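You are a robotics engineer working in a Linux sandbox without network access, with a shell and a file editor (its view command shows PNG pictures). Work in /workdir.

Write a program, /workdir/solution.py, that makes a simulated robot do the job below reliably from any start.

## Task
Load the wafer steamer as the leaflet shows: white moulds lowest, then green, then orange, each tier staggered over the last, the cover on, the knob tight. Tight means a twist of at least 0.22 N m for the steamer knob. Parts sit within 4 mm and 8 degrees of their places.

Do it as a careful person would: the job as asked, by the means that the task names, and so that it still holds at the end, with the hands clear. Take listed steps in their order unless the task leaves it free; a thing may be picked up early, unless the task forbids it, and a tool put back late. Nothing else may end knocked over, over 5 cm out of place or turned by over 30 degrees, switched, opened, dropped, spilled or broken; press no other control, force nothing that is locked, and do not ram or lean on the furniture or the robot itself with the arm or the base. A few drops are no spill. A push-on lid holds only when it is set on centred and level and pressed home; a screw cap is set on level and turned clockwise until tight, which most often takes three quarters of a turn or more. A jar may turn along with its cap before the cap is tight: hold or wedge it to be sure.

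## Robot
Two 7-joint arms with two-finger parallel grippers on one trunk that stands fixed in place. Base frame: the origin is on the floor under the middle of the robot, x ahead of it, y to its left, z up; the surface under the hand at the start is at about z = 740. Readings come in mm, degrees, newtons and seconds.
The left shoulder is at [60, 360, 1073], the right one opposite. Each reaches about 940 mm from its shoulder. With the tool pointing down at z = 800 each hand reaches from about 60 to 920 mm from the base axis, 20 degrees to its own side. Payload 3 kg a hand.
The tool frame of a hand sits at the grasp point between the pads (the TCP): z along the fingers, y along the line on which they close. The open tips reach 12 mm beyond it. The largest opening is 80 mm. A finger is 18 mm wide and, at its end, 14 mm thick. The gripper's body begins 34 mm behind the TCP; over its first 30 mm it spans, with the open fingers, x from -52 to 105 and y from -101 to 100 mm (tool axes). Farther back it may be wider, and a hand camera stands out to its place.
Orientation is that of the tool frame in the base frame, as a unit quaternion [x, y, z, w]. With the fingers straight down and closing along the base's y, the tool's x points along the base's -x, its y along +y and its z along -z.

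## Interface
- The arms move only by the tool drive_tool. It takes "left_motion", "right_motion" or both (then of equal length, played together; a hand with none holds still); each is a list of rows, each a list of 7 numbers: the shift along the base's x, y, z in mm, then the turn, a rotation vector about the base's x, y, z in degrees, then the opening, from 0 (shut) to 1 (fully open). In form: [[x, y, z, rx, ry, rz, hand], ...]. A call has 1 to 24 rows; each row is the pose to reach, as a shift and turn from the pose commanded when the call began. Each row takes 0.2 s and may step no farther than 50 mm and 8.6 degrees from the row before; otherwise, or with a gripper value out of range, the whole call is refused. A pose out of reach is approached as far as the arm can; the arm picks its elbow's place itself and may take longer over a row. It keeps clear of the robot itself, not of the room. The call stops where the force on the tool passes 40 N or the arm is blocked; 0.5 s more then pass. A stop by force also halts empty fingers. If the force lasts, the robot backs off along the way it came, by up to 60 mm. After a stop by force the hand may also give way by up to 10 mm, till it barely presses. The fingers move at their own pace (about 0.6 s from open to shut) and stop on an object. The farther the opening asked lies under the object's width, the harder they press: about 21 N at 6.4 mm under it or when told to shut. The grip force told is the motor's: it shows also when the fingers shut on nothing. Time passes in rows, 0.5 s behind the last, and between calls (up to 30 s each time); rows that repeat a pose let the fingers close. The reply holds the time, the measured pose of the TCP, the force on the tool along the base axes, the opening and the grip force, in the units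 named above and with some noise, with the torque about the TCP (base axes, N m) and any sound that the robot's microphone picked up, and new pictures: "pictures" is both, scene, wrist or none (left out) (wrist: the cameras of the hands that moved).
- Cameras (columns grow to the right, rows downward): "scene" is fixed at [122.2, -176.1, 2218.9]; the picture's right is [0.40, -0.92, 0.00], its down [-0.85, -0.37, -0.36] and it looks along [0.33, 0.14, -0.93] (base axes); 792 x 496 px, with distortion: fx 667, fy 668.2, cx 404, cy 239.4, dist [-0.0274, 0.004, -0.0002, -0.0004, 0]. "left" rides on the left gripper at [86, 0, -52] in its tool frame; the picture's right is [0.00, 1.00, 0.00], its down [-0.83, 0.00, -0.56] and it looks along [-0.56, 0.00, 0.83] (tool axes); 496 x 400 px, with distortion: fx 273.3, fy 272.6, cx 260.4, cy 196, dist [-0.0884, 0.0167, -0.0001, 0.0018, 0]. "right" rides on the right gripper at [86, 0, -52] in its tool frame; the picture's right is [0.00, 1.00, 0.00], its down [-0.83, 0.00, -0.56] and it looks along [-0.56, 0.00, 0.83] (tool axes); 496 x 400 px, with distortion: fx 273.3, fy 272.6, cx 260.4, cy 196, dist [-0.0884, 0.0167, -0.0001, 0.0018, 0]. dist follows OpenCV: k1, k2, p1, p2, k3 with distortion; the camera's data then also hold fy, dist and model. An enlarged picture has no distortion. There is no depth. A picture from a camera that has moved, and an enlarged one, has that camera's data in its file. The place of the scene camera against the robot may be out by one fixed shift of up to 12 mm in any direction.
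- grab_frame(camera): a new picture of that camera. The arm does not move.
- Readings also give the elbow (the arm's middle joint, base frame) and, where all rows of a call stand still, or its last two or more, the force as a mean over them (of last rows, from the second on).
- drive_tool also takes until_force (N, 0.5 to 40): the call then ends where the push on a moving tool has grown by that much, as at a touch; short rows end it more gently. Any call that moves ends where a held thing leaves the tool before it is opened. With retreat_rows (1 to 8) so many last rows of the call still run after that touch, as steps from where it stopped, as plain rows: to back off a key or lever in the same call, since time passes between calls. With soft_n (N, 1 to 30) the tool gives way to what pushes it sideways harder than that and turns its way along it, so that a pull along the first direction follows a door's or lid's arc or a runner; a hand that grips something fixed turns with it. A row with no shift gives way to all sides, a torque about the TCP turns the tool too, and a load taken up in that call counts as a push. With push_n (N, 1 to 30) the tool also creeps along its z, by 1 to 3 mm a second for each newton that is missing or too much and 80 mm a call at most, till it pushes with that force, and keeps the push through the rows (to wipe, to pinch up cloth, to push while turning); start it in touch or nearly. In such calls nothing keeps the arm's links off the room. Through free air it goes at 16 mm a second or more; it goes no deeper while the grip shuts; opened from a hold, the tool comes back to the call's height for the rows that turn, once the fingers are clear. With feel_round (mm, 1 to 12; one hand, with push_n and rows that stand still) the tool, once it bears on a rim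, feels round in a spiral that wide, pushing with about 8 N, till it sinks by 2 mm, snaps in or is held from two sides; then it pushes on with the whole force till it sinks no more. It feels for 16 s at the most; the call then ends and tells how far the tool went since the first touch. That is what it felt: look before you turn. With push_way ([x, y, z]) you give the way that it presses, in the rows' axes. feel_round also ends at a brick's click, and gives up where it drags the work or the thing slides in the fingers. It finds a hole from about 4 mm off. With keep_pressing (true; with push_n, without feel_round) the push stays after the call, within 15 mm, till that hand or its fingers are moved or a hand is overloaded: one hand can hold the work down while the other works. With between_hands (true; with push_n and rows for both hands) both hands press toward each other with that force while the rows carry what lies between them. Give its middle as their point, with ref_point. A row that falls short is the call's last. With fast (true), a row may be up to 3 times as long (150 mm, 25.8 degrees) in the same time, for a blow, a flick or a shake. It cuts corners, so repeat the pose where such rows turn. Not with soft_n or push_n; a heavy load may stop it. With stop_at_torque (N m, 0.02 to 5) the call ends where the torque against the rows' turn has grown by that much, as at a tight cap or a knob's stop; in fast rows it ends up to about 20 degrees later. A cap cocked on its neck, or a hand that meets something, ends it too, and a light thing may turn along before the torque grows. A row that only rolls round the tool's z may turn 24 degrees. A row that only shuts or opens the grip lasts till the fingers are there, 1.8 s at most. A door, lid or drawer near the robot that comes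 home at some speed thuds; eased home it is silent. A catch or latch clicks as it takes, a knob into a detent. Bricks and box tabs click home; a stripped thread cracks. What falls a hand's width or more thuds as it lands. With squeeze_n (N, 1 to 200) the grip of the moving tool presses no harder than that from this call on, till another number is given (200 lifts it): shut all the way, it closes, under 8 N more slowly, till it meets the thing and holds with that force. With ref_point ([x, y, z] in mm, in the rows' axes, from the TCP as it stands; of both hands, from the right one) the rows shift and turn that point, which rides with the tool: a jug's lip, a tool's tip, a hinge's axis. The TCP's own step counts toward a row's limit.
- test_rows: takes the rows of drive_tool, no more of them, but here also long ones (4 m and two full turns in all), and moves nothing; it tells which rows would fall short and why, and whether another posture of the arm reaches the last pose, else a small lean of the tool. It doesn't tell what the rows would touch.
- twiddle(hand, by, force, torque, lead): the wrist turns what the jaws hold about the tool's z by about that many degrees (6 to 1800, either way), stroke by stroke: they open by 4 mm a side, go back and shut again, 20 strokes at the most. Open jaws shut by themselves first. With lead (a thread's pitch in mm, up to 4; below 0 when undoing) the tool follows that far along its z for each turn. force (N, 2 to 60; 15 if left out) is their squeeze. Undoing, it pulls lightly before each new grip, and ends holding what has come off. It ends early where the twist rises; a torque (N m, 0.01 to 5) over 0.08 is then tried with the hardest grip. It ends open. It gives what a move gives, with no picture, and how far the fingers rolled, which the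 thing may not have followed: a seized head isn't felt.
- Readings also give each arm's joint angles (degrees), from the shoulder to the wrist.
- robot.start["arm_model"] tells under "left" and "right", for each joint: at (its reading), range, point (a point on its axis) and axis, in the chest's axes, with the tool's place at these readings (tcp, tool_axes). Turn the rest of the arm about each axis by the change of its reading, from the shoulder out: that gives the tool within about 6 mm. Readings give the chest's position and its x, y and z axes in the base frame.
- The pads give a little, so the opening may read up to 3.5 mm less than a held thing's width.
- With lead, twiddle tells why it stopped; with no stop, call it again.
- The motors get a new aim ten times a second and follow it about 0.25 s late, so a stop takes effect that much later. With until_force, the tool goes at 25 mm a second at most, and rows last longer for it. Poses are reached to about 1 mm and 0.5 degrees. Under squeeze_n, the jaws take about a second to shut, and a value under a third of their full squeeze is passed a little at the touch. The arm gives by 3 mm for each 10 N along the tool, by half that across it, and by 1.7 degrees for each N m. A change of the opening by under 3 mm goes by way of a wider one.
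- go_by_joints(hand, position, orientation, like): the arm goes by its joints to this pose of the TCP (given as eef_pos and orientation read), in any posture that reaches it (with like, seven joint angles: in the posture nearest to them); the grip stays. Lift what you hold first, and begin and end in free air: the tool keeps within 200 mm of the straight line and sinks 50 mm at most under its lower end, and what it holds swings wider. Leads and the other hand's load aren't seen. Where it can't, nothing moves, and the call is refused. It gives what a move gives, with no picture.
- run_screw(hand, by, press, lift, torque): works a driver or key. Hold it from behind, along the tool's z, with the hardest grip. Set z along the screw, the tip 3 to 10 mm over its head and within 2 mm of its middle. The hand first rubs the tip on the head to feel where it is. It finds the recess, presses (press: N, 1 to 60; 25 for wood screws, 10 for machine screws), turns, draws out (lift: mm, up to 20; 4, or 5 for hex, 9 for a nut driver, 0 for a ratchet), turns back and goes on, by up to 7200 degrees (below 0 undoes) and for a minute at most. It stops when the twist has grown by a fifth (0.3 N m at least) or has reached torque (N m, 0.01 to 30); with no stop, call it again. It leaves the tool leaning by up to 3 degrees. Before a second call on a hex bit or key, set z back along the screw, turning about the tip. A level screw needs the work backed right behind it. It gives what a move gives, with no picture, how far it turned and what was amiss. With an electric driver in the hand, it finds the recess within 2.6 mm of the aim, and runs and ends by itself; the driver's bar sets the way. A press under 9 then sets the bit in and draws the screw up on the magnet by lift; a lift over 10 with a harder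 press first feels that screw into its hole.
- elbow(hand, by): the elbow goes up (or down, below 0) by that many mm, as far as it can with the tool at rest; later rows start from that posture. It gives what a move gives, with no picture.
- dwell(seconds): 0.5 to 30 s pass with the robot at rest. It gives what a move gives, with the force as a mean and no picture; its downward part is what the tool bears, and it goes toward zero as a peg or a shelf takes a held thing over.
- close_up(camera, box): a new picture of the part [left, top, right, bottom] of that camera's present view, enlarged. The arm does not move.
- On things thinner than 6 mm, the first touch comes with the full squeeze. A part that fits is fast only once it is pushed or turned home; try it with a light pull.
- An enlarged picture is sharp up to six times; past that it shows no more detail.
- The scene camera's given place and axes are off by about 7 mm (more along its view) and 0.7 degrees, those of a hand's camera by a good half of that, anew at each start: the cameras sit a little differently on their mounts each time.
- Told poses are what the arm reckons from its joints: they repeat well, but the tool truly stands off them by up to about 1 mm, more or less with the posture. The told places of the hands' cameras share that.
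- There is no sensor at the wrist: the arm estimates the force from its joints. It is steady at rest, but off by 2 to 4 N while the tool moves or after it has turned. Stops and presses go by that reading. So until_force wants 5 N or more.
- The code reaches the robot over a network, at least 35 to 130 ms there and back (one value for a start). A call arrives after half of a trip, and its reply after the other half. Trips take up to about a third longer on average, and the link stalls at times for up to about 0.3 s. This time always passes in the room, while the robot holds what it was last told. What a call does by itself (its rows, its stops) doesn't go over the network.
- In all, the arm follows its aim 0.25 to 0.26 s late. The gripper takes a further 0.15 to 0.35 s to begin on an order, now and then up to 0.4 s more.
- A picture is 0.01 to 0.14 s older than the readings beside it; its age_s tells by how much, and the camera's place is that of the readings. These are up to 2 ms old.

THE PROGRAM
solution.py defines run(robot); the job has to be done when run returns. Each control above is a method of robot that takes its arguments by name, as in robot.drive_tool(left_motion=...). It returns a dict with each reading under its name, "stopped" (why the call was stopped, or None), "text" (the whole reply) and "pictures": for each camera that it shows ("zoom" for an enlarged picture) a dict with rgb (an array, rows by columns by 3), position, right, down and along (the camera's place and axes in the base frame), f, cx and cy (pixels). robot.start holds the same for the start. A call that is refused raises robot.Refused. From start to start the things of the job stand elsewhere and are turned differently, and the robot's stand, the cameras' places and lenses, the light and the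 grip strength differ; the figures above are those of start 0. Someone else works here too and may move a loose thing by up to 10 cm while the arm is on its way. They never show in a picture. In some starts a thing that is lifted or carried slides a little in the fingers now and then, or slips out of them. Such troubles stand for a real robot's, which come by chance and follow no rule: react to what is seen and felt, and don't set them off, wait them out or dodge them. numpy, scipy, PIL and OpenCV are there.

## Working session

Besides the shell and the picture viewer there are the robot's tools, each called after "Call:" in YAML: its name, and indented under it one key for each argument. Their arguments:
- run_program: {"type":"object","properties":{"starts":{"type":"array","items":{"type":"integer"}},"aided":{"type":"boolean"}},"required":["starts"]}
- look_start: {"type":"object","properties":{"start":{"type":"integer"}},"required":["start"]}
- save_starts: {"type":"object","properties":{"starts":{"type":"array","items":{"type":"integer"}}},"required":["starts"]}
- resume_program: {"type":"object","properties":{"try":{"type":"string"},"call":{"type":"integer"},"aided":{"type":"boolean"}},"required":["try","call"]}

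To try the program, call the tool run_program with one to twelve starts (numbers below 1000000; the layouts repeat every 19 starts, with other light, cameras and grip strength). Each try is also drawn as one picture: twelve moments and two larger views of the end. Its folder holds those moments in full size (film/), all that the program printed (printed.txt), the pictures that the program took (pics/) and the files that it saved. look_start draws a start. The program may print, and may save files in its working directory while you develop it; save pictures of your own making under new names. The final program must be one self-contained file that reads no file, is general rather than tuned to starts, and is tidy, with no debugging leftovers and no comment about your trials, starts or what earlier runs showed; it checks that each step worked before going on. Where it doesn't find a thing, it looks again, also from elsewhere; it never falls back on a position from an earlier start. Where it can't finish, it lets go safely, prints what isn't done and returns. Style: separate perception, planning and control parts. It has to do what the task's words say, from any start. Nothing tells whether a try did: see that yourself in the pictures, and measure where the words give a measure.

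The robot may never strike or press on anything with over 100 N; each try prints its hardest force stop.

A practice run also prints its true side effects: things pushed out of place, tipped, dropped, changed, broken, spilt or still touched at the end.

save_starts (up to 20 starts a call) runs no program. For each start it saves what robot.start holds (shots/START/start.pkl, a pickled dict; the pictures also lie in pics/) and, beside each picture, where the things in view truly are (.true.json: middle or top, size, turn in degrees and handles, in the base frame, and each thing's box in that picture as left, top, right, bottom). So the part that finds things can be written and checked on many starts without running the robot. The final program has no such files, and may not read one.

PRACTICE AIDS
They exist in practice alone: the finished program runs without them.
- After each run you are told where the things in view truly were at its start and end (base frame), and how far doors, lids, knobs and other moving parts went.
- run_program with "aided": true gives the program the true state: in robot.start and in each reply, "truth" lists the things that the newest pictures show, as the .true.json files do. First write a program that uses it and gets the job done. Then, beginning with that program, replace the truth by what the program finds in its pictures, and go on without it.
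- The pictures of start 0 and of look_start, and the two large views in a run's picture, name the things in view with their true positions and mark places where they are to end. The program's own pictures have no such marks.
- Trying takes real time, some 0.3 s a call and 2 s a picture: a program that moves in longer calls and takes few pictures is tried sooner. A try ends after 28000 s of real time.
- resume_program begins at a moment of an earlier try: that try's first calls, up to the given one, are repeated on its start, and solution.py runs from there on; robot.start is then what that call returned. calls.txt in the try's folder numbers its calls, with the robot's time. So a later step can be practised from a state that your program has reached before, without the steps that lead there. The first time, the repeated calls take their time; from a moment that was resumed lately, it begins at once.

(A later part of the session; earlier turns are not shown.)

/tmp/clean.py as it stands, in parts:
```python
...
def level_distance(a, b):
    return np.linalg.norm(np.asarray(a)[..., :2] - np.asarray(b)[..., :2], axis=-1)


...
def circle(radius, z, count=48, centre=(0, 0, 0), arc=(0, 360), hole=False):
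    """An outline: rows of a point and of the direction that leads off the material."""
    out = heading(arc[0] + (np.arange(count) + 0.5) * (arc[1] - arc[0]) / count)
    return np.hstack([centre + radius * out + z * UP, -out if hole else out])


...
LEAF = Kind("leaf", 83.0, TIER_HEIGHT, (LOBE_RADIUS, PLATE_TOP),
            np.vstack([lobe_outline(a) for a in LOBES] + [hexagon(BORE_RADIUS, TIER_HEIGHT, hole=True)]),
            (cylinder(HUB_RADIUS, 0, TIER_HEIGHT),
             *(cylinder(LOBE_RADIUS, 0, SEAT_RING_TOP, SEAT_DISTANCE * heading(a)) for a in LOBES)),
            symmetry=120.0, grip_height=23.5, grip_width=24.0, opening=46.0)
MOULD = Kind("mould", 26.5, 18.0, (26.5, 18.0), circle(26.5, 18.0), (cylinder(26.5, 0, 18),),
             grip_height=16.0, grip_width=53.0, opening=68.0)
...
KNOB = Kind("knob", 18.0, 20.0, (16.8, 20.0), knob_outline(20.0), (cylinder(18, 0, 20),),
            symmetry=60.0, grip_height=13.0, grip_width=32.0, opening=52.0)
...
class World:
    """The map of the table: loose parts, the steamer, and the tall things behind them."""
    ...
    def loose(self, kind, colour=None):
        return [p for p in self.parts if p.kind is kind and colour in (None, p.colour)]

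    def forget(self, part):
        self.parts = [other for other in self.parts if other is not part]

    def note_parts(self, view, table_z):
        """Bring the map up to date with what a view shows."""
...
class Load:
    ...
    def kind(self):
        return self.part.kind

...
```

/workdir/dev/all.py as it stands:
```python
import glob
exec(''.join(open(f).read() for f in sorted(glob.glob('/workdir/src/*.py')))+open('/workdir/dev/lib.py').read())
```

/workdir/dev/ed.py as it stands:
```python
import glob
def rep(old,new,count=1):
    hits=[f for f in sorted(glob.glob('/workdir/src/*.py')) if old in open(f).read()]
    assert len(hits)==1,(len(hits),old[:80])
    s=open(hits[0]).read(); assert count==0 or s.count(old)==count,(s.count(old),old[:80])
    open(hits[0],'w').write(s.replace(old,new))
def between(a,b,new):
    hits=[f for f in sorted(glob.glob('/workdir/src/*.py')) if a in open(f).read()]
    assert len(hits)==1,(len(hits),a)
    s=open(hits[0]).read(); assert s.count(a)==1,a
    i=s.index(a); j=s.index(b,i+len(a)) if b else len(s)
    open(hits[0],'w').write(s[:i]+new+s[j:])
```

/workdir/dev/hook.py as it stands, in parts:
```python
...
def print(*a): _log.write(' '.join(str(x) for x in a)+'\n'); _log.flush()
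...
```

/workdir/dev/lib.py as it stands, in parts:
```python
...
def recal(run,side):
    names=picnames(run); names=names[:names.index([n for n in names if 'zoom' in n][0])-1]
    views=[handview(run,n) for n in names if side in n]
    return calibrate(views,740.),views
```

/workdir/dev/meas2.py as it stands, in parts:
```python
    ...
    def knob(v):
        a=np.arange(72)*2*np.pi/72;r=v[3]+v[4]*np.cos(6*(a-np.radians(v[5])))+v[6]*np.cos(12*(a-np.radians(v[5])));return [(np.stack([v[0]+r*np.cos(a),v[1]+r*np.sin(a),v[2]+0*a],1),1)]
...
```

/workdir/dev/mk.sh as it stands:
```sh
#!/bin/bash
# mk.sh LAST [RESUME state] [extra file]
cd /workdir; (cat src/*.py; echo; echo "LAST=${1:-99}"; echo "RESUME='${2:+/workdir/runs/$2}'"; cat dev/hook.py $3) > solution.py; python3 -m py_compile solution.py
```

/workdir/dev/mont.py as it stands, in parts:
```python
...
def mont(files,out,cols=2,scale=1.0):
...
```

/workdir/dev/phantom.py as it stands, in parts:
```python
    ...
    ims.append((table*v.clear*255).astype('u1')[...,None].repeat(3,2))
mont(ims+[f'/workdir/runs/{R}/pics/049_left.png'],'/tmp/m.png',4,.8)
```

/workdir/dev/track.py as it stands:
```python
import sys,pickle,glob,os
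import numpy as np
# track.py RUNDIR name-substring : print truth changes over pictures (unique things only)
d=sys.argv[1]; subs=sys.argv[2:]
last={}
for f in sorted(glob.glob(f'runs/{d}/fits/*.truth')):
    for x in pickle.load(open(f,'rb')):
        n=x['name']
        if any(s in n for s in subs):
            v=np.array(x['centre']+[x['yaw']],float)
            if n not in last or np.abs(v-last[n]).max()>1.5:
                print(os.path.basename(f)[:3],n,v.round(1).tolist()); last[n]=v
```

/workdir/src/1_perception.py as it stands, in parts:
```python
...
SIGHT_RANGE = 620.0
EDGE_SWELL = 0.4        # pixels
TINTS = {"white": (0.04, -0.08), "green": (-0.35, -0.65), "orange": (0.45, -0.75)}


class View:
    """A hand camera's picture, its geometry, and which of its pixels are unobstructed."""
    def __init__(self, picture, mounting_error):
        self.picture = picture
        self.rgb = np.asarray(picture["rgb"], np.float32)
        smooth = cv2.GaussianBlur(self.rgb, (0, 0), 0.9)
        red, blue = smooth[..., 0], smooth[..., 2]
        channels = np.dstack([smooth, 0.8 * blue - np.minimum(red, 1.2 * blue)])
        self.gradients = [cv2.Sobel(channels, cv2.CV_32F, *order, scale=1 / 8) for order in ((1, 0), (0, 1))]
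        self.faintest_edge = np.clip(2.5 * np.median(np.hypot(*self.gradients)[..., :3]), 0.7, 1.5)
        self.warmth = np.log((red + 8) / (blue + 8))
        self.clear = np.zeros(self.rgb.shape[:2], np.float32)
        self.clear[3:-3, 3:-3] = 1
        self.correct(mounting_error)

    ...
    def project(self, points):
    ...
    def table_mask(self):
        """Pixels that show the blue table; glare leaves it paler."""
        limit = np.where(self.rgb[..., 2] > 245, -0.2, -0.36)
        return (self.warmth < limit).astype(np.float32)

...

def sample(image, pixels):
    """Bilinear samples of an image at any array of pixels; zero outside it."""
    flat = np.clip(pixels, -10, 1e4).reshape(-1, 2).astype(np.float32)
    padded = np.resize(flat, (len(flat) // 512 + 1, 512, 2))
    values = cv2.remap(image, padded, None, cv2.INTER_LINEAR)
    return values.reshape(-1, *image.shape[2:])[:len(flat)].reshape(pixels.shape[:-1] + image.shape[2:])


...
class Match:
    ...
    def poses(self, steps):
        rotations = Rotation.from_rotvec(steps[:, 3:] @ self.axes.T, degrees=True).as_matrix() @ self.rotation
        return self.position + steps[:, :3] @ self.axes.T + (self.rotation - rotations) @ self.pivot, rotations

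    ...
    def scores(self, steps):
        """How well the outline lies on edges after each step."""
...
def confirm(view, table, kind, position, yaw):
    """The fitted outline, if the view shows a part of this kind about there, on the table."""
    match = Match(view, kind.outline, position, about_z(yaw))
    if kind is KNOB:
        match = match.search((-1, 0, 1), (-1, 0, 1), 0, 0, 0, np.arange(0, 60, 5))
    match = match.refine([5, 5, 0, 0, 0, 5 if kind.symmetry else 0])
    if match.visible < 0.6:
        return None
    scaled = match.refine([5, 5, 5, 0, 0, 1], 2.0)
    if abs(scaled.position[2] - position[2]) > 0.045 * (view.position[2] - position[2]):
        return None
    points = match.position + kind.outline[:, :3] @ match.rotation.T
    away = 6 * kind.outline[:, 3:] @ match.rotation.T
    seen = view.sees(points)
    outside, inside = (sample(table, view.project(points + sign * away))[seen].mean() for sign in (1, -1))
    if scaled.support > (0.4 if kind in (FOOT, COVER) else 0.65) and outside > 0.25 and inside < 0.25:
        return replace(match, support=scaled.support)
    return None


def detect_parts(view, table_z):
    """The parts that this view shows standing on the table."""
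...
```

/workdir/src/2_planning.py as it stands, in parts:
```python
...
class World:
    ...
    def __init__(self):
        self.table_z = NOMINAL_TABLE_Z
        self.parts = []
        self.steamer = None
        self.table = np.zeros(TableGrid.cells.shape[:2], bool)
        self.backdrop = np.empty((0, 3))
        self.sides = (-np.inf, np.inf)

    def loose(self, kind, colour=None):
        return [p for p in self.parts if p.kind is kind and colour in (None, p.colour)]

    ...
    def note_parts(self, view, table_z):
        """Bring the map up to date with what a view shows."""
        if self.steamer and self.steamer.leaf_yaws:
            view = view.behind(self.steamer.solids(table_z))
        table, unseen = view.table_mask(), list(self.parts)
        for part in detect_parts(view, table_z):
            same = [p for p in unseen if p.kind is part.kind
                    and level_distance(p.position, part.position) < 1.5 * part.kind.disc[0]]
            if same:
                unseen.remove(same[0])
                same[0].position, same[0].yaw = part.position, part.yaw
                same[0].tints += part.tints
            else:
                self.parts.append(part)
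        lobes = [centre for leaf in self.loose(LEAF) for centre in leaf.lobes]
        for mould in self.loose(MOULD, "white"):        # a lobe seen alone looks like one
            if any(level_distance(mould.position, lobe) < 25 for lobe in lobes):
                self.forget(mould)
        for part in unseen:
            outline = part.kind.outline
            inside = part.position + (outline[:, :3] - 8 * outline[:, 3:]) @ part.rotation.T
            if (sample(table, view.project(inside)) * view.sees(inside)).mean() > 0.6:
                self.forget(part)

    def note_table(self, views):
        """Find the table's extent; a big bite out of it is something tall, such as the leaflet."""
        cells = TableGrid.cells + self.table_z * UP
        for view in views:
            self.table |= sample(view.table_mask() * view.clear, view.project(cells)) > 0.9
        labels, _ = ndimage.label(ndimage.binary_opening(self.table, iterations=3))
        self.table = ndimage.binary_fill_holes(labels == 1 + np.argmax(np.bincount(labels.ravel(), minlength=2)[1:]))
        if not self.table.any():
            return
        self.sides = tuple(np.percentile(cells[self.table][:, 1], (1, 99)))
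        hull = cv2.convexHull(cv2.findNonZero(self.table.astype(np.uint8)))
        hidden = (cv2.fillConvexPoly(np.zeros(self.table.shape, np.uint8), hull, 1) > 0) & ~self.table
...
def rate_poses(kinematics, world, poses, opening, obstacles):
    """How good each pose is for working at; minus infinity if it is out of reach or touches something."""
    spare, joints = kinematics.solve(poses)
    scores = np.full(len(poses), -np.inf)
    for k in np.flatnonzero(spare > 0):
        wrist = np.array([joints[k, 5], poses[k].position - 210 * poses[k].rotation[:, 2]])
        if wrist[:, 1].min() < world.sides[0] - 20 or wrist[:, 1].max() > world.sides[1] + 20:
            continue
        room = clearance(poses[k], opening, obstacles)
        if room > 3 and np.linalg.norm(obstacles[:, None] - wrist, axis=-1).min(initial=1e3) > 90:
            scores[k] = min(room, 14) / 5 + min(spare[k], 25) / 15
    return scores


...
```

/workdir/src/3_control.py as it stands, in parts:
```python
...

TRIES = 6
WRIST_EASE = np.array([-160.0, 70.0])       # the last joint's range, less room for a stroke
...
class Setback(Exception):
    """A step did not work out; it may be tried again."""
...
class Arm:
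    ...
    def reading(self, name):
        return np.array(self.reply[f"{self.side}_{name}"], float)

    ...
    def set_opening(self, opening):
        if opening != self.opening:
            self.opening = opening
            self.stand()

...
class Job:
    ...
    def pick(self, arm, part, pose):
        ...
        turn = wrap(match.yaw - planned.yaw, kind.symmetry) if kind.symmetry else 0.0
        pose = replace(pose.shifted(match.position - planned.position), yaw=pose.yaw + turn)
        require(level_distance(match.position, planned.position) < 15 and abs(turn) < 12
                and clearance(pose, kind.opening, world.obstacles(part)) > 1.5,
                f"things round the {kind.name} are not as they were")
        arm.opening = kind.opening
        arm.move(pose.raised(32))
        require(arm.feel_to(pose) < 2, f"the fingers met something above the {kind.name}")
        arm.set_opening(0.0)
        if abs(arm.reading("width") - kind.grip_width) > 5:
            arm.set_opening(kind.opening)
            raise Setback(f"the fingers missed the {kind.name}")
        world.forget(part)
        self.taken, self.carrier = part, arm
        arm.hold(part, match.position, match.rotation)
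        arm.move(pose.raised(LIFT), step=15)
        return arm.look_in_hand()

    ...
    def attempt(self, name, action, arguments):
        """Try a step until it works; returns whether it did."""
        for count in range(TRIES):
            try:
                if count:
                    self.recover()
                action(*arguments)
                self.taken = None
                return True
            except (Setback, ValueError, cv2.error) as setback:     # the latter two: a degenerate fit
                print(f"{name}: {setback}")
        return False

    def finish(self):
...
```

```bash
cd /workdir && python3 - <<'EOF'
exec(open('/workdir/dev/ed.py').read())
rep('''EDGE_SWELL = 0.4        # pixels
''','''EDGE_SWELL = 0.4        # pixels
TABLE_WARMTH = -0.6     # log red/blue of the table in neutral light
''')
rep('''        red, blue = smooth[..., 0], smooth[..., 2]
        channels =''','''        warmth = np.log((smooth[..., 0] + 8) / (smooth[..., 2] + 8))
        cast = colour_cast(warmth)
        red, blue = smooth[..., 0] / np.exp(cast), smooth[..., 2]
        channels =''')
rep('''        self.warmth = np.log((red + 8) / (blue + 8))
''','''        self.warmth = warmth - cast
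''')
rep('''245, -0.2, -0.36)''','''245, -0.2, -0.33)''')
rep('''def sample(image, pixels):''','''def colour_cast(warmth):
    """How much too warm a picture is, judged by the table, which is the bluest thing in it."""
    table = np.median(warmth[warmth < np.percentile(warmth, 5) + 0.25])
    return np.float32(np.clip(table - TABLE_WARMTH, -0.35, 0.35))


def sample(image, pixels):''')
rep('''    if match.visible < 0.6:
        return None
''','''    if match.visible < 0.6 or (kind is LEAF and match.coverage < 0.63):     # two lobes also fit its mirror image
        return None
''')
rep('''            same = [p for p in unseen if p.kind is part.kind
                    and level_distance(p.position, part.position) < 1.5 * part.kind.disc[0]]
''','''            same = [p for p in unseen if p.kind is part.kind
                    and level_distance(p.position, part.position) < 1.7 * part.kind.disc[0]]
''')
rep('''        arm.set_opening(0.0)
        if abs(arm.reading("width") - kind.grip_width) > 5:
            arm.set_opening(kind.opening)
            raise Setback(f"the fingers missed the {kind.name}")
        world.forget(part)
''','''        arm.set_opening(0.0)
        world.forget(part)
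        if abs(arm.reading("width") - kind.grip_width) > 5:
            arm.set_opening(kind.opening)
            raise Setback(f"the fingers missed the {kind.name}")
''')
rep('''        self.sides = (-np.inf, np.inf)

''','''        self.sides = (-np.inf, np.inf)
        self.failed_poses = []      # where the present step has gone wrong; its next try keeps off them

''')
rep('''            scores[k] = min(room, 14) / 5 + min(spare[k], 25) / 15
''','''            failures = sum(level_distance(p.position, poses[k].position) < 70 and abs(p.yaw - poses[k].yaw) < 35
                           for p in world.failed_poses)
            scores[k] = min(room, 14) / 5 + min(spare[k], 25) / 15 - 1.5 * failures
''')
rep('''        for count in range(TRIES):
''','''        self.world.failed_poses = []
        for count in range(TRIES):
''')
rep('''                print(f"{name}: {setback}")
''','''                print(f"{name}: {setback}")
                self.world.failed_poses.append(self.busy_arm.aim)
''')
rep('TRIES = 6','TRIES = 8')
EOF
cat > dev/detect_all.py <<'EOF'
exec(open('/workdir/dev/all.py').read())
from multiprocessing import Pool
cv2.setNumThreads(1)
def one(R):
    w=World(); cnt={}; out=[]
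    for side in ('right','left'):
        (err,z),views=recal(R,side); out.append(f'{err.round(1)} {z:.1f}')
        for v in views:
            w.note_parts(v,z)
    names=sorted((p.colour or p.kind.name) for p in w.parts)
    from collections import Counter
    c=Counter(names); ok=c==Counter(leaf=3,white=3,green=3,orange=3,foot=1,cover=1,knob=1)
    return f'{R} {"ok" if ok else dict(c)} '+' | '.join(out)
runs=[os.path.basename(r) for a in sys.argv[1:] for r in sorted(glob.glob(f'/workdir/runs/{a}*'))]
with Pool(2) as p: print('\n'.join(p.map(one,runs)))
EOF
OMP_NUM_THREADS=1 OPENBLAS_NUM_THREADS=1 python3 dev/detect_all.py 025 026 027; grep -h CAL runs/026*/log.txt; ls shots | tr '\n' ' '
```

```text
025_start19 ok [-0.1  1.1  0.2 -0.3  0.1 -0.4] 740.5 | [ 0.2 -2.1 -0.3 -0.2  0.  -0.3] 739.2
025_start20 ok [ 4.2 -2.3 -1.   0.3  0.   0.1] 740.5 | [ 0.2 -2.  -5.2 -0.1  0.1  0.3] 739.1
025_start21 {'cover': 1, 'foot': 1, 'green': 3, 'knob': 2, 'leaf': 3, 'orange': 3, 'white': 3} [ 1.7 -0.6  0.6 -0.1  0.1  0.7] 740.5 | [-0.6  2.6 -2.4 -0.   0.1  0.1] 738.4
025_start25 ok [ 2.8  0.7  4.8 -0.5  0.1 -0. ] 740.4 | [-0.4  2.   2.  -0.1  0.1 -0.1] 739.1
025_start26 ok [-2.9 -1.5 -4.1 -0.4  0.5 -0.1] 739.7 | [-1.1  1.2  1.2  0.   0.3 -0.2] 739.3
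025_start6 ok [ 1.6  0.5  5.3  0.   0.1 -0.1] 740.0 | [ 4.5  3.5 -1.8 -0.2 -0.2  0.6] 739.6
026_start22 ok [-0.  -2.1 -3.4 -0.  -0.5 -0.1] 740.2 | [ 2.8 -0.4 -9.2 -0.2 -0.3 -0.3] 738.3
026_start23 ok [ 0.1  1.9  1.7  0.1 -0.1 -0.4] 741.3 | [ 4.6 -3.3 -6.  -0.2  0.1  0.3] 740.3
026_start24 ok [ 5.4 -3.8  0.2 -0.1 -0.2 -0.1] 739.7 | [ -3.3   3.5 -11.   -0.1   0.1  -0. ] 738.7
026_start27 ok [ 0.5 -2.5 -0.3  0.1  0.3  0.4] 740.5 | [-1.6 -2.1  6.4  0.2  0.1  0.4] 738.4
026_start38 ok [ 0.1  2.2 -4.  -0.4  0.2  0.1] 739.9 | [-0.7  2.   6.6 -0.1  0.2  0. ] 738.8
026_start39 ok [ 1.4  0.1  2.3 -0.2  0.3  0.3] 740.4 | [-2.9  0.5 -8.5 -0.3 -0.3 -0.2] 738.8
027_start10 ok [ 7.4 -1.8  5.5 -0.4 -0.3 -0. ] 740.5 | [ 0.9  2.8  2.2 -0.2  0.2  0.2] 738.8
027_start11 ok [ 2.8 -5.9  1.3 -0.1 -0.5 -0.2] 739.0 | [-0.1  0.8  2.9  0.4 -0.2  0.2] 738.8
027_start12 ok [-1.2 -1.9 -0.2 -0.1 -0.4 -0.5] 738.5 | [ 2.7 -1.5 -3.7  0.  -0.3 -0.1] 739.0
027_start13 ok [-3.9 -3.3  1.3  0.   0.2  0. ] 740.1 | [ 0.9 -0.1 -0.9 -0.  -0.1 -0.3] 739.6
027_start14 ok [-2.9 -0.5 -8.1 -0.2  0.3 -0.2] 739.3 | [-2.1  1.5  2.5 -0.4 -0.   0.5] 738.6
027_start9 ok [ 0.7  0.4  6.1  0.1 -0.3  0.2] 740.5 | [-1.2  0.6  4.8  0.1  0.3 -0.3] 738.9
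  CAL left [ 2.47 -0.78 -9.77 -0.26 -0.32 -0.22] 739.0
  CAL right [-0.03 -2.12 -3.41 -0.02 -0.46 -0.12] 740.22
  CAL left [ 4.55 -3.34 -6.1  -0.19  0.16  0.36] 740.33
  CAL right [ 0.08  1.88  1.72  0.11 -0.06 -0.45] 741.31
  CAL left [ -3.87   3.16 -11.    -0.2    0.21  -0.07] 738.75
  CAL right [ 5.37 -3.82  0.07 -0.13 -0.15 -0.06] 739.85
  CAL left [-1.41 -2.19  6.18  0.2   0.05  0.43] 738.72
  CAL right [ 0.51 -2.46 -0.27  0.09  0.27  0.35] 740.55
  CAL left [-0.57  2.24  6.63 -0.07  0.18  0.04] 739.0
  CAL right [ 0.09  2.18 -4.21 -0.4   0.23  0.13] 740.0
  CAL left [-3.31  0.18 -8.72 -0.31 -0.29 -0.24] 738.76
  CAL right [ 1.39  0.11  2.34 -0.15  0.27  0.29] 740.42
0 1 19 2 20 21 22 23 24 25 26 27 3 38 39 4 40 41 42 43 44 45 46 5 6 7 8 
```

```bash
cd /workdir && grep MAP runs/025_start21/log.txt | cut -c1-420; python3 dev/track.py 025_start21 knob | head -4
```

```text
  MAP [('green', 499, -245), ('orange', 529, -331), ('green', 395, -250), ('white', 474, -148), ('orange', 746, -277), ('white', 679, -193), ('cover', 664, -47), ('foot', 605, 152), ('green', 731, 113), ('orange', 493, 6), ('white', 448, 106), ('knob', 461, 200), ('leaf', 497, 330), ('leaf', 613, 621), ('leaf', 680, 355), ('knob', 623, 645)] (np.float64(-488.0), np.float64(780.0)) [ 796.   -112.    739.59] [1380.1   
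001 steamer knob [461.0, 200.0, 750.0, -129.0]
022 steamer knob [461.0, 199.0, 795.0, -129.0]
023 steamer knob [520.0, 482.0, 750.0, -100.0]
120 steamer knob [520.0, 482.0, 795.0, -100.0]
```

Call:
save_starts:
  starts: [28,29,30,31,32,33,47,48,49,50,51,52,66,67,68,69,70,71,85,86]

```text
shots/28: start.pkl, pics/000_scene.true.json, pics/000_right.true.json, pics/000_left.true.json
shots/29: start.pkl, pics/000_scene.true.json, pics/000_right.true.json, pics/000_left.true.json
shots/30: start.pkl, pics/000_scene.true.json, pics/000_right.true.json, pics/000_left.true.json
shots/31: start.pkl, pics/000_scene.true.json, pics/000_right.true.json, pics/000_left.true.json
shots/32: start.pkl, pics/000_scene.true.json, pics/000_right.true.json, pics/000_left.true.json
shots/33: start.pkl, pics/000_scene.true.json, pics/000_right.true.json, pics/000_left.true.json
shots/47: start.pkl, pics/000_scene.true.json, pics/000_right.true.json, pics/000_left.true.json
shots/48: start.pkl, pics/000_scene.true.json, pics/000_right.true.json, pics/000_left.true.json
shots/49: start.pkl, pics/000_scene.true.json, pics/000_right.true.json, pics/000_left.true.json
shots/50: start.pkl, pics/000_scene.true.json, pics/000_right.true.json, pics/000_left.true.json
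shots/51: start.pkl, pics/000_scene.true.json, pics/000_right.true.json, pics/000_left.true.json
shots/52: start.pkl, pics/000_scene.true.json, pics/000_right.true.json, pics/000_left.true.json
shots/66: start.pkl, pics/000_scene.true.json, pics/000_right.true.json, pics/000_left.true.json
shots/67: start.pkl, pics/000_scene.true.json, pics/000_right.true.json, pics/000_left.true.json
shots/68: start.pkl, pics/000_scene.true.json, pics/000_right.true.json, pics/000_left.true.json
shots/69: start.pkl, pics/000_scene.true.json, pics/000_right.true.json, pics/000_left.true.json
shots/70: start.pkl, pics/000_scene.true.json, pics/000_right.true.json, pics/000_left.true.json
shots/71: start.pkl, pics/000_scene.true.json, pics/000_right.true.json, pics/000_left.true.json
shots/85: start.pkl, pics/000_scene.true.json, pics/000_right.true.json, pics/000_left.true.json
shots/86: start.pkl, pics/000_scene.true.json, pics/000_right.true.json, pics/000_left.true.json
```

Call:
save_starts:
  starts: [57,58,59,60,61,62,63,64,65,87,88,89,90,104,105,106,107,108,109,123]

```text
shots/57: start.pkl, pics/000_scene.true.json, pics/000_right.true.json, pics/000_left.true.json
shots/58: start.pkl, pics/000_scene.true.json, pics/000_right.true.json, pics/000_left.true.json
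shots/59: start.pkl, pics/000_scene.true.json, pics/000_right.true.json, pics/000_left.true.json
shots/60: start.pkl, pics/000_scene.true.json, pics/000_right.true.json, pics/000_left.true.json
shots/61: start.pkl, pics/000_scene.true.json, pics/000_right.true.json, pics/000_left.true.json
shots/62: start.pkl, pics/000_scene.true.json, pics/000_right.true.json, pics/000_left.true.json
shots/63: start.pkl, pics/000_scene.true.json, pics/000_right.true.json, pics/000_left.true.json
shots/64: start.pkl, pics/000_scene.true.json, pics/000_right.true.json, pics/000_left.true.json
shots/65: start.pkl, pics/000_scene.true.json, pics/000_right.true.json, pics/000_left.true.json
shots/87: start.pkl, pics/000_scene.true.json, pics/000_right.true.json, pics/000_left.true.json
shots/88: start.pkl, pics/000_scene.true.json, pics/000_right.true.json, pics/000_left.true.json
shots/89: start.pkl, pics/000_scene.true.json, pics/000_right.true.json, pics/000_left.true.json
shots/90: start.pkl, pics/000_scene.true.json, pics/000_right.true.json, pics/000_left.true.json
shots/104: start.pkl, pics/000_scene.true.json, pics/000_right.true.json, pics/000_left.true.json
shots/105: start.pkl, pics/000_scene.true.json, pics/000_right.true.json, pics/000_left.true.json
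shots/106: start.pkl, pics/000_scene.true.json, pics/000_right.true.json, pics/000_left.true.json
shots/107: start.pkl, pics/000_scene.true.json, pics/000_right.true.json, pics/000_left.true.json
shots/108: start.pkl, pics/000_scene.true.json, pics/000_right.true.json, pics/000_left.true.json
shots/109: start.pkl, pics/000_scene.true.json, pics/000_right.true.json, pics/000_left.true.json
shots/123: start.pkl, pics/000_scene.true.json, pics/000_right.true.json, pics/000_left.true.json
```

```bash
cd /workdir && python3 - <<'EOF'
exec(open('/workdir/dev/ed.py').read())
between('''        lobes = [centre for leaf in self.loose(LEAF) for centre in leaf.lobes]''','''        for part in unseen:
            outline''','')
rep('''                self.forget(part)

    def note_table(self, views):''','''                self.forget(part)
        self.forget_lookalikes()

    def forget_lookalikes(self):
        """Seen alone, a leaf's lobe looks like a white mould, and its hub like the knob."""
        for leaf in self.loose(LEAF):
            for parts, spots, reach in ((self.loose(MOULD, "white"), leaf.lobes, 25),
                                        (self.loose(KNOB), leaf.position, 40)):
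                for part in parts:
                    if level_distance(part.position, spots).min() < reach:
                        self.forget(part)

    def note_table(self, views):''')
EOF
python3 - <<'EOF'
exec(open('/workdir/dev/all.py').read())
rows=[]
for d in sorted(glob.glob('shots/*'),key=lambda d:int(d[6:])):
    s=pickle.load(open(d+'/start.pkl','rb'))
    for side in('left','right'):
        p=s['pictures'][side]; v=View(p,np.zeros(6)); t=cv2.erode(v.table_mask(),np.ones((9,9)))>0
        med=np.median(v.rgb[t],0); noise=1.48*np.median(np.abs((v.rgb-cv2.GaussianBlur(v.rgb,(0,0),2))[t]))
        g=np.hypot(*[cv2.Sobel(v.rgb[...,0],cv2.CV_32F,*o) for o in((1,0),(0,1))]); g2=np.hypot(*v.gradients)[...,0]*8
        k=g2>np.percentile(g2,99)
        rows.append((int(d[6:]),side[0],np.log((med[0]+8)/(med[2]+8)),np.log(med[1]**2/med[0]/med[2])/2,med[2],noise,np.median(g[k]/g2[k]),(v.rgb.min(2)>250).mean()))
for c,n in enumerate(['warm','green','blue','noise','sharp','sat'],2):
    r=sorted(rows,key=lambda x:x[c]); f=lambda x:f'{x[0]}{x[1]}:{x[c]:.2f}'
    print(n,' '.join(map(f,r[:6])),'...',f'{r[len(r)//2][c]:.2f}','...',' '.join(map(f,r[-6:])))
EOF
```

```text
warm 41l:-0.78 89l:-0.75 106l:-0.73 28r:-0.72 45r:-0.72 41r:-0.72 ... -0.59 ... 105r:-0.48 8l:-0.48 63r:-0.48 38l:-0.47 65l:-0.40 68r:-0.14
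green 60l:-0.03 87r:-0.03 6r:-0.02 32l:-0.01 6l:-0.01 31r:-0.01 ... 0.02 ... 123l:0.04 105l:0.04 3r:0.04 66r:0.05 62r:0.06 68r:0.07
blue 63l:101.00 8r:103.00 24l:104.00 48r:105.00 6r:108.00 38l:109.00 ... 138.00 ... 32r:170.00 106r:178.00 39r:180.00 58l:181.00 3r:255.00 68r:255.00
noise 68r:0.70 44r:0.73 1l:0.75 2l:0.76 6r:0.79 89r:0.81 ... 1.27 ... 7l:2.32 50l:2.32 33r:2.38 59l:2.39 42r:2.39 47l:2.49
sharp 26r:1.17 41r:1.18 40l:1.18 38r:1.18 52r:1.19 2r:1.19 ... 1.29 ... 60r:1.46 105l:1.47 45l:1.47 69l:1.48 71l:1.49 71r:1.50
sat 1l:0.00 1r:0.00 2l:0.00 2r:0.00 3l:0.00 4r:0.00 ... 0.00 ... 106r:0.01 60l:0.01 58l:0.01 39r:0.01 3r:0.11 68r:0.28
```

```bash
cd /workdir && python3 - <<'EOF'
exec(open('/workdir/dev/all.py').read())
ims=[];ms=[]
for n,side in((68,'right'),(3,'right'),(65,'left'),(41,'left')):
    s=pickle.load(open(f'shots/{n}/start.pkl','rb')); v=View(s['pictures'][side],np.zeros(6))
    ims.append(v.rgb[...,::-1].astype('u1')); ms.append((v.table_mask()*255).astype('u1')[...,None].repeat(3,2))
    print(n,[(p.colour or p.kind.name) for p in detect_parts(v,740.)])
mont(ims+ms,'/tmp/m.png',4,.8)
EOF
```

```text
68 ['green', 'white', 'white', 'white', 'white', 'white']
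3 ['cover', 'foot', 'white', 'green', 'white', 'white', 'green', 'white', 'white', 'white', 'white', 'knob']
65 ['cover', 'foot', 'leaf', 'leaf', 'leaf', 'orange', 'green', 'white', 'knob']
41 ['foot', 'leaf', 'leaf', 'green', 'white', 'green', 'orange', 'knob']
```

View /tmp/m.png

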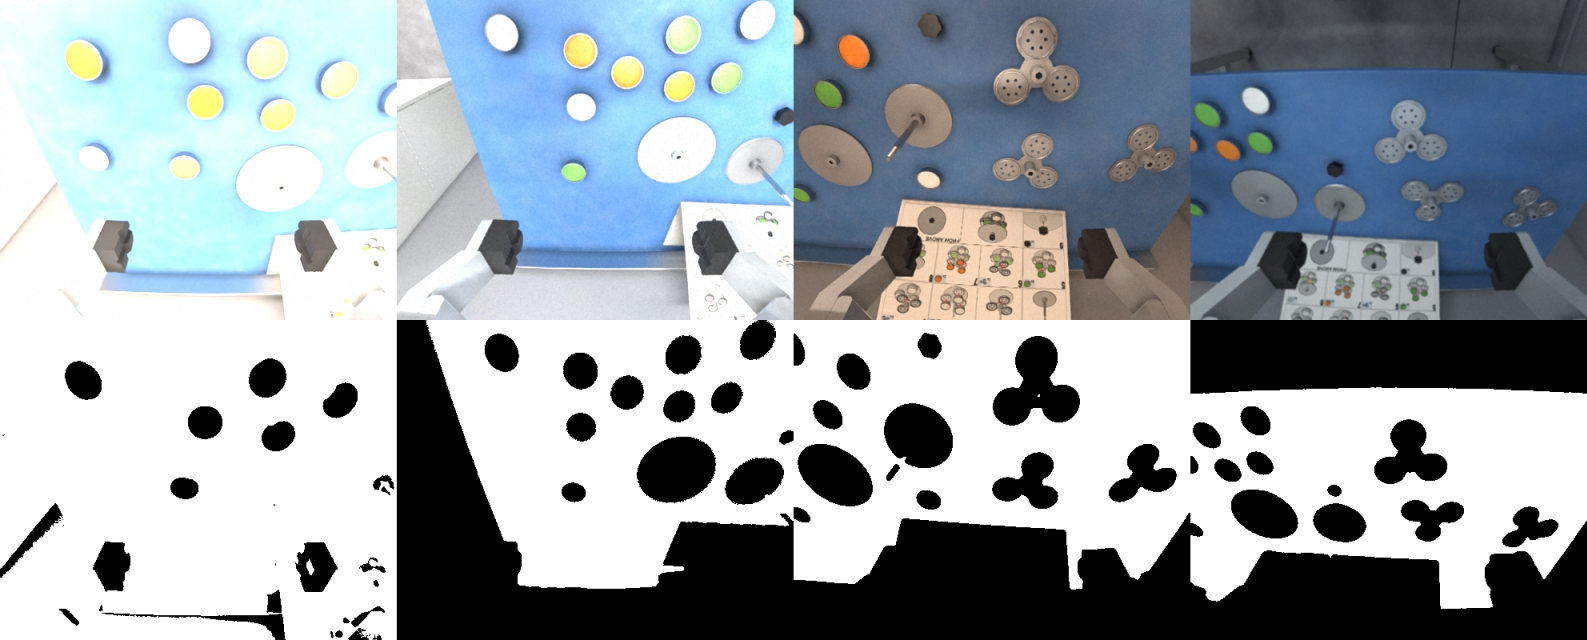

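```bash
cd /workdir && python3 - <<'EOF'
exec(open('/workdir/dev/all.py').read())
tot=0
for R in [os.path.basename(r) for r in sorted(glob.glob('runs/019*')+glob.glob('runs/02[3567]*'))]:
    out=[]
    for f in sorted(glob.glob(f'runs/{R}/pics/*.png')):
        if 'scene' in f: continue
        im=cv2.imread(f,cv2.IMREAD_REDUCED_COLOR_4); tot+=1
        m=im.mean()
        if m>175 or m<60: out.append(f'{os.path.basename(f)[:5]}:{m:.0f}')
    if out: print(R,' '.join(out))
print(tot)
EOF
```

```text
019_start3 000_r:205 003_r:201 006_r:200 009_r:182 011_r:188 014_r:180 016_r:179 021_r:176 024_r:176 168_r:177 178_r:197 264_r:193
019_start4 055_z:197 061_z:198 313_z:177
019_start6 145_z:59 233_z:56 237_z:56 243_z:54 286_z:54 365_z:49 368_z:55 396_z:57
023_start2 456_z:176 492_z:176 512_z:55
023_start6 115_z:58 122_z:55
023_start7 055_z:211 061_z:184
023_start8 095_z:55 131_z:58 175_z:58 186_z:56 214_z:59 220_z:57 226_z:51 278_z:57 297_z:59 308_z:60 343_z:57 346_z:54 352_z:59 360_z:58 365_z:57 372_z:53
025_start19 404_z:192
025_start20 083_z:199
025_start21 055_z:185 076_z:180 162_z:182
025_start25 055_z:186
025_start6 115_z:58 122_z:55 196_z:59 228_z:56 263_z:57 301_z:57 305_z:58 312_z:58 347_z:54 364_z:55
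026_start23 240_z:176 337_z:176
026_start24 055_z:193 076_z:191 350_z:186
026_start39 057_z:190 253_z:190 332_z:193 352_z:205
027_start11 057_z:197 150_z:181 166_l:183 340_z:202
027_start12 063_z:191 336_z:182
027_start13 091_z:192 179_z:178
027_start14 283_z:180
027_start9 385_z:179
2963
```

Call:
save_starts:
  starts: [190,191,192,193,194,195,196,197,198,199,200,201,202,203,204,209,210,211,212,213]

```text
shots/190: start.pkl, pics/000_scene.true.json, pics/000_right.true.json, pics/000_left.true.json
shots/191: start.pkl, pics/000_scene.true.json, pics/000_right.true.json, pics/000_left.true.json
shots/192: start.pkl, pics/000_scene.true.json, pics/000_right.true.json, pics/000_left.true.json
shots/193: start.pkl, pics/000_scene.true.json, pics/000_right.true.json, pics/000_left.true.json
shots/194: start.pkl, pics/000_scene.true.json, pics/000_right.true.json, pics/000_left.true.json
shots/195: start.pkl, pics/000_scene.true.json, pics/000_right.true.json, pics/000_left.true.json
shots/196: start.pkl, pics/000_scene.true.json, pics/000_right.true.json, pics/000_left.true.json
shots/197: start.pkl, pics/000_scene.true.json, pics/000_right.true.json, pics/000_left.true.json
shots/198: start.pkl, pics/000_scene.true.json, pics/000_right.true.json, pics/000_left.true.json
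shots/199: start.pkl, pics/000_scene.true.json, pics/000_right.true.json, pics/000_left.true.json
shots/200: start.pkl, pics/000_scene.true.json, pics/000_right.true.json, pics/000_left.true.json
shots/201: start.pkl, pics/000_scene.true.json, pics/000_right.true.json, pics/000_left.true.json
shots/202: start.pkl, pics/000_scene.true.json, pics/000_right.true.json, pics/000_left.true.json
shots/203: start.pkl, pics/000_scene.true.json, pics/000_right.true.json, pics/000_left.true.json
shots/204: start.pkl, pics/000_scene.true.json, pics/000_right.true.json, pics/000_left.true.json
shots/209: start.pkl, pics/000_scene.true.json, pics/000_right.true.json, pics/000_left.true.json
shots/210: start.pkl, pics/000_scene.true.json, pics/000_right.true.json, pics/000_left.true.json
shots/211: start.pkl, pics/000_scene.true.json, pics/000_right.true.json, pics/000_left.true.json
shots/212: start.pkl, pics/000_scene.true.json, pics/000_right.true.json, pics/000_left.true.json
shots/213: start.pkl, pics/000_scene.true.json, pics/000_right.true.json, pics/000_left.true.json
```

Call:
save_starts:
  starts: [214,215,216,217,218,219,220,221,222,223,228,229,230,231,232,233,234,235,236,237]

```text
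shots/214: start.pkl, pics/000_scene.true.json, pics/000_right.true.json, pics/000_left.true.json
shots/215: start.pkl, pics/000_scene.true.json, pics/000_right.true.json, pics/000_left.true.json
shots/216: start.pkl, pics/000_scene.true.json, pics/000_right.true.json, pics/000_left.true.json
shots/217: start.pkl, pics/000_scene.true.json, pics/000_right.true.json, pics/000_left.true.json
shots/218: start.pkl, pics/000_scene.true.json, pics/000_right.true.json, pics/000_left.true.json
shots/219: start.pkl, pics/000_scene.true.json, pics/000_right.true.json, pics/000_left.true.json
shots/220: start.pkl, pics/000_scene.true.json, pics/000_right.true.json, pics/000_left.true.json
shots/221: start.pkl, pics/000_scene.true.json, pics/000_right.true.json, pics/000_left.true.json
shots/222: start.pkl, pics/000_scene.true.json, pics/000_right.true.json, pics/000_left.true.json
shots/223: start.pkl, pics/000_scene.true.json, pics/000_right.true.json, pics/000_left.true.json
shots/228: start.pkl, pics/000_scene.true.json, pics/000_right.true.json, pics/000_left.true.json
shots/229: start.pkl, pics/000_scene.true.json, pics/000_right.true.json, pics/000_left.true.json
shots/230: start.pkl, pics/000_scene.true.json, pics/000_right.true.json, pics/000_left.true.json
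shots/231: start.pkl, pics/000_scene.true.json, pics/000_right.true.json, pics/000_left.true.json
shots/232: start.pkl, pics/000_scene.true.json, pics/000_right.true.json, pics/000_left.true.json
shots/233: start.pkl, pics/000_scene.true.json, pics/000_right.true.json, pics/000_left.true.json
shots/234: start.pkl, pics/000_scene.true.json, pics/000_right.true.json, pics/000_left.true.json
shots/235: start.pkl, pics/000_scene.true.json, pics/000_right.true.json, pics/000_left.true.json
shots/236: start.pkl, pics/000_scene.true.json, pics/000_right.true.json, pics/000_left.true.json
shots/237: start.pkl, pics/000_scene.true.json, pics/000_right.true.json, pics/000_left.true.json
```

Call:
save_starts:
  starts: [238,239,240,241,242,247,248,249,250,251,252,253,254,255,256,257,258,259,260,261]

```text
shots/238: start.pkl, pics/000_scene.true.json, pics/000_right.true.json, pics/000_left.true.json
shots/239: start.pkl, pics/000_scene.true.json, pics/000_right.true.json, pics/000_left.true.json
shots/240: start.pkl, pics/000_scene.true.json, pics/000_right.true.json, pics/000_left.true.json
shots/241: start.pkl, pics/000_scene.true.json, pics/000_right.true.json, pics/000_left.true.json
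shots/242: start.pkl, pics/000_scene.true.json, pics/000_right.true.json, pics/000_left.true.json
shots/247: start.pkl, pics/000_scene.true.json, pics/000_right.true.json, pics/000_left.true.json
shots/248: start.pkl, pics/000_scene.true.json, pics/000_right.true.json, pics/000_left.true.json
shots/249: start.pkl, pics/000_scene.true.json, pics/000_right.true.json, pics/000_left.true.json
shots/250: start.pkl, pics/000_scene.true.json, pics/000_right.true.json, pics/000_left.true.json
shots/251: start.pkl, pics/000_scene.true.json, pics/000_right.true.json, pics/000_left.true.json
shots/252: start.pkl, pics/000_scene.true.json, pics/000_right.true.json, pics/000_left.true.json
shots/253: start.pkl, pics/000_scene.true.json, pics/000_right.true.json, pics/000_left.true.json
shots/254: start.pkl, pics/000_scene.true.json, pics/000_right.true.json, pics/000_left.true.json
shots/255: start.pkl, pics/000_scene.true.json, pics/000_right.true.json, pics/000_left.true.json
shots/256: start.pkl, pics/000_scene.true.json, pics/000_right.true.json, pics/000_left.true.json
shots/257: start.pkl, pics/000_scene.true.json, pics/000_right.true.json, pics/000_left.true.json
shots/258: start.pkl, pics/000_scene.true.json, pics/000_right.true.json, pics/000_left.true.json
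shots/259: start.pkl, pics/000_scene.true.json, pics/000_right.true.json, pics/000_left.true.json
shots/260: start.pkl, pics/000_scene.true.json, pics/000_right.true.json, pics/000_left.true.json
shots/261: start.pkl, pics/000_scene.true.json, pics/000_right.true.json, pics/000_left.true.json
```

```bash
cd /workdir && python3 - <<'EOF'
exec(open('/workdir/dev/ed.py').read())
rep('''        self.warmth = warmth - cast
''','''        self.warmth = warmth - cast
        self.table_limit = np.where(self.rgb[..., 2] > 245, max(-0.33, -0.2 - cast), -0.33)    # glare leaves it paler
''')
rep('''        """Pixels that show the blue table; glare leaves it paler."""
        limit = np.where(self.rgb[..., 2] > 245, -0.2, -0.33)
        return (self.warmth < limit).astype(np.float32)''','''        """Pixels that show the blue table."""
        return (self.warmth < self.table_limit).astype(np.float32)''')
rep('-0.35, 0.35))','-0.3, 0.19))')
EOF
cat > dev/expo.py <<'EOF'
exec(open('/workdir/dev/all.py').read())
rows=[]
for d in sorted(glob.glob('shots/*'),key=lambda d:int(d[6:])):
    s=pickle.load(open(d+'/start.pkl','rb'))
    for side in('left','right','scene'):
        rgb=np.asarray(s['pictures'][side]['rgb']); rows.append((rgb.mean(),d[6:]+side[0]))
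for c in 'lrs':
    r=sorted(x for x in rows if x[1][-1]==c); print(len(r),[(round(a),b) for a,b in r[:4]+r[-7:]])
EOF
python3 dev/expo.py
```

```text
127 [(88, '247l'), (88, '257l'), (89, '85l'), (89, '63l'), (135, '0l'), (135, '242l'), (136, '241l'), (137, '214l'), (139, '58l'), (141, '229l'), (150, '216l')]
127 [(76, '8r'), (81, '48r'), (83, '41r'), (84, '6r'), (135, '0r'), (138, '195r'), (139, '30r'), (140, '39r'), (149, '214r'), (205, '3r'), (238, '68r')]
127 [(82, '191s'), (83, '253s'), (88, '233s'), (88, '239s'), (126, '238s'), (128, '190s'), (130, '195s'), (133, '62s'), (135, '3s'), (135, '214s'), (139, '198s')]
```

```bash
cd /workdir && python3 - <<'EOF'
exec(open('/workdir/dev/all.py').read())
for n in (68,3):
    s=pickle.load(open(f'shots/{n}/start.pkl','rb')); v=View(s['pictures']['right'],np.zeros(6))
    T=json.load(open(f'shots/{n}/pics/000_right.true.json')); T=T if isinstance(T,list) else T['things']
    for p in detect_parts(v,740.):
        t=min(T,key=lambda t:level_distance(t['centre'],p.position))
        pts=p.position+np.vstack([circle(r,17,16)[:,:3] for r in (5,10,15)])
        print(n,t['name'],p.kind.name,p.colour,np.median(sample(v.rgb,v.project(pts)),0).round(),np.round(p.tints,2))
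EOF
dev/mk.sh 99
```

```text
68 drip cover cover None [255. 255. 255.] []
68 steamer foot foot None [255. 254. 244.] []
68 orange sago mould mould green [255. 255. 120.] [[ 0.   -0.74  0.02]]
68 green sago mould mould white [255. 255. 205.] [[-0.   -0.22  0.02]]
68 white sago mould mould white [255. 255. 255.] [[-0.   -0.    0.02]]
68 white sago mould mould white [255. 255. 255.] [[-0.   -0.    0.02]]
68 green sago mould mould white [255. 255. 217.] [[ 0.   -0.16  0.02]]
68 orange sago mould mould white [255. 255. 139.] [[-0.   -0.6   0.02]]
68 orange sago mould mould white [255. 255. 175.] [[-0.   -0.37  0.02]]
68 green sago mould mould white [255. 255. 216.] [[ 0.   -0.16  0.02]]
3 drip cover cover None [253. 253. 253.] []
3 steamer foot foot None [183. 185. 190.] []
3 orange sago mould mould white [254. 244. 126.] [[ 0.04 -0.65  0.02]]
3 orange sago mould mould green [255. 254. 132.] [[ 0.   -0.64  0.02]]
3 orange sago mould mould white [255. 254. 147.] [[ 0.   -0.53  0.02]]
3 green sago mould mould white [235. 254. 187.] [[-0.08 -0.3   0.02]]
3 green sago mould mould green [187. 254. 147.] [[-0.3  -0.54  0.02]]
3 white sago mould mould white [254. 254. 254.] [[0.   0.   0.02]]
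3 white sago mould mould white [255. 255. 255.] [[0.   0.   0.02]]
3 green sago mould mould white [248. 254. 208.] [[-0.03 -0.2   0.02]]
3 white sago mould mould white [254. 254. 254.] [[-0.   -0.    0.02]]
3 steamer knob knob None [84. 85. 90.] []
```

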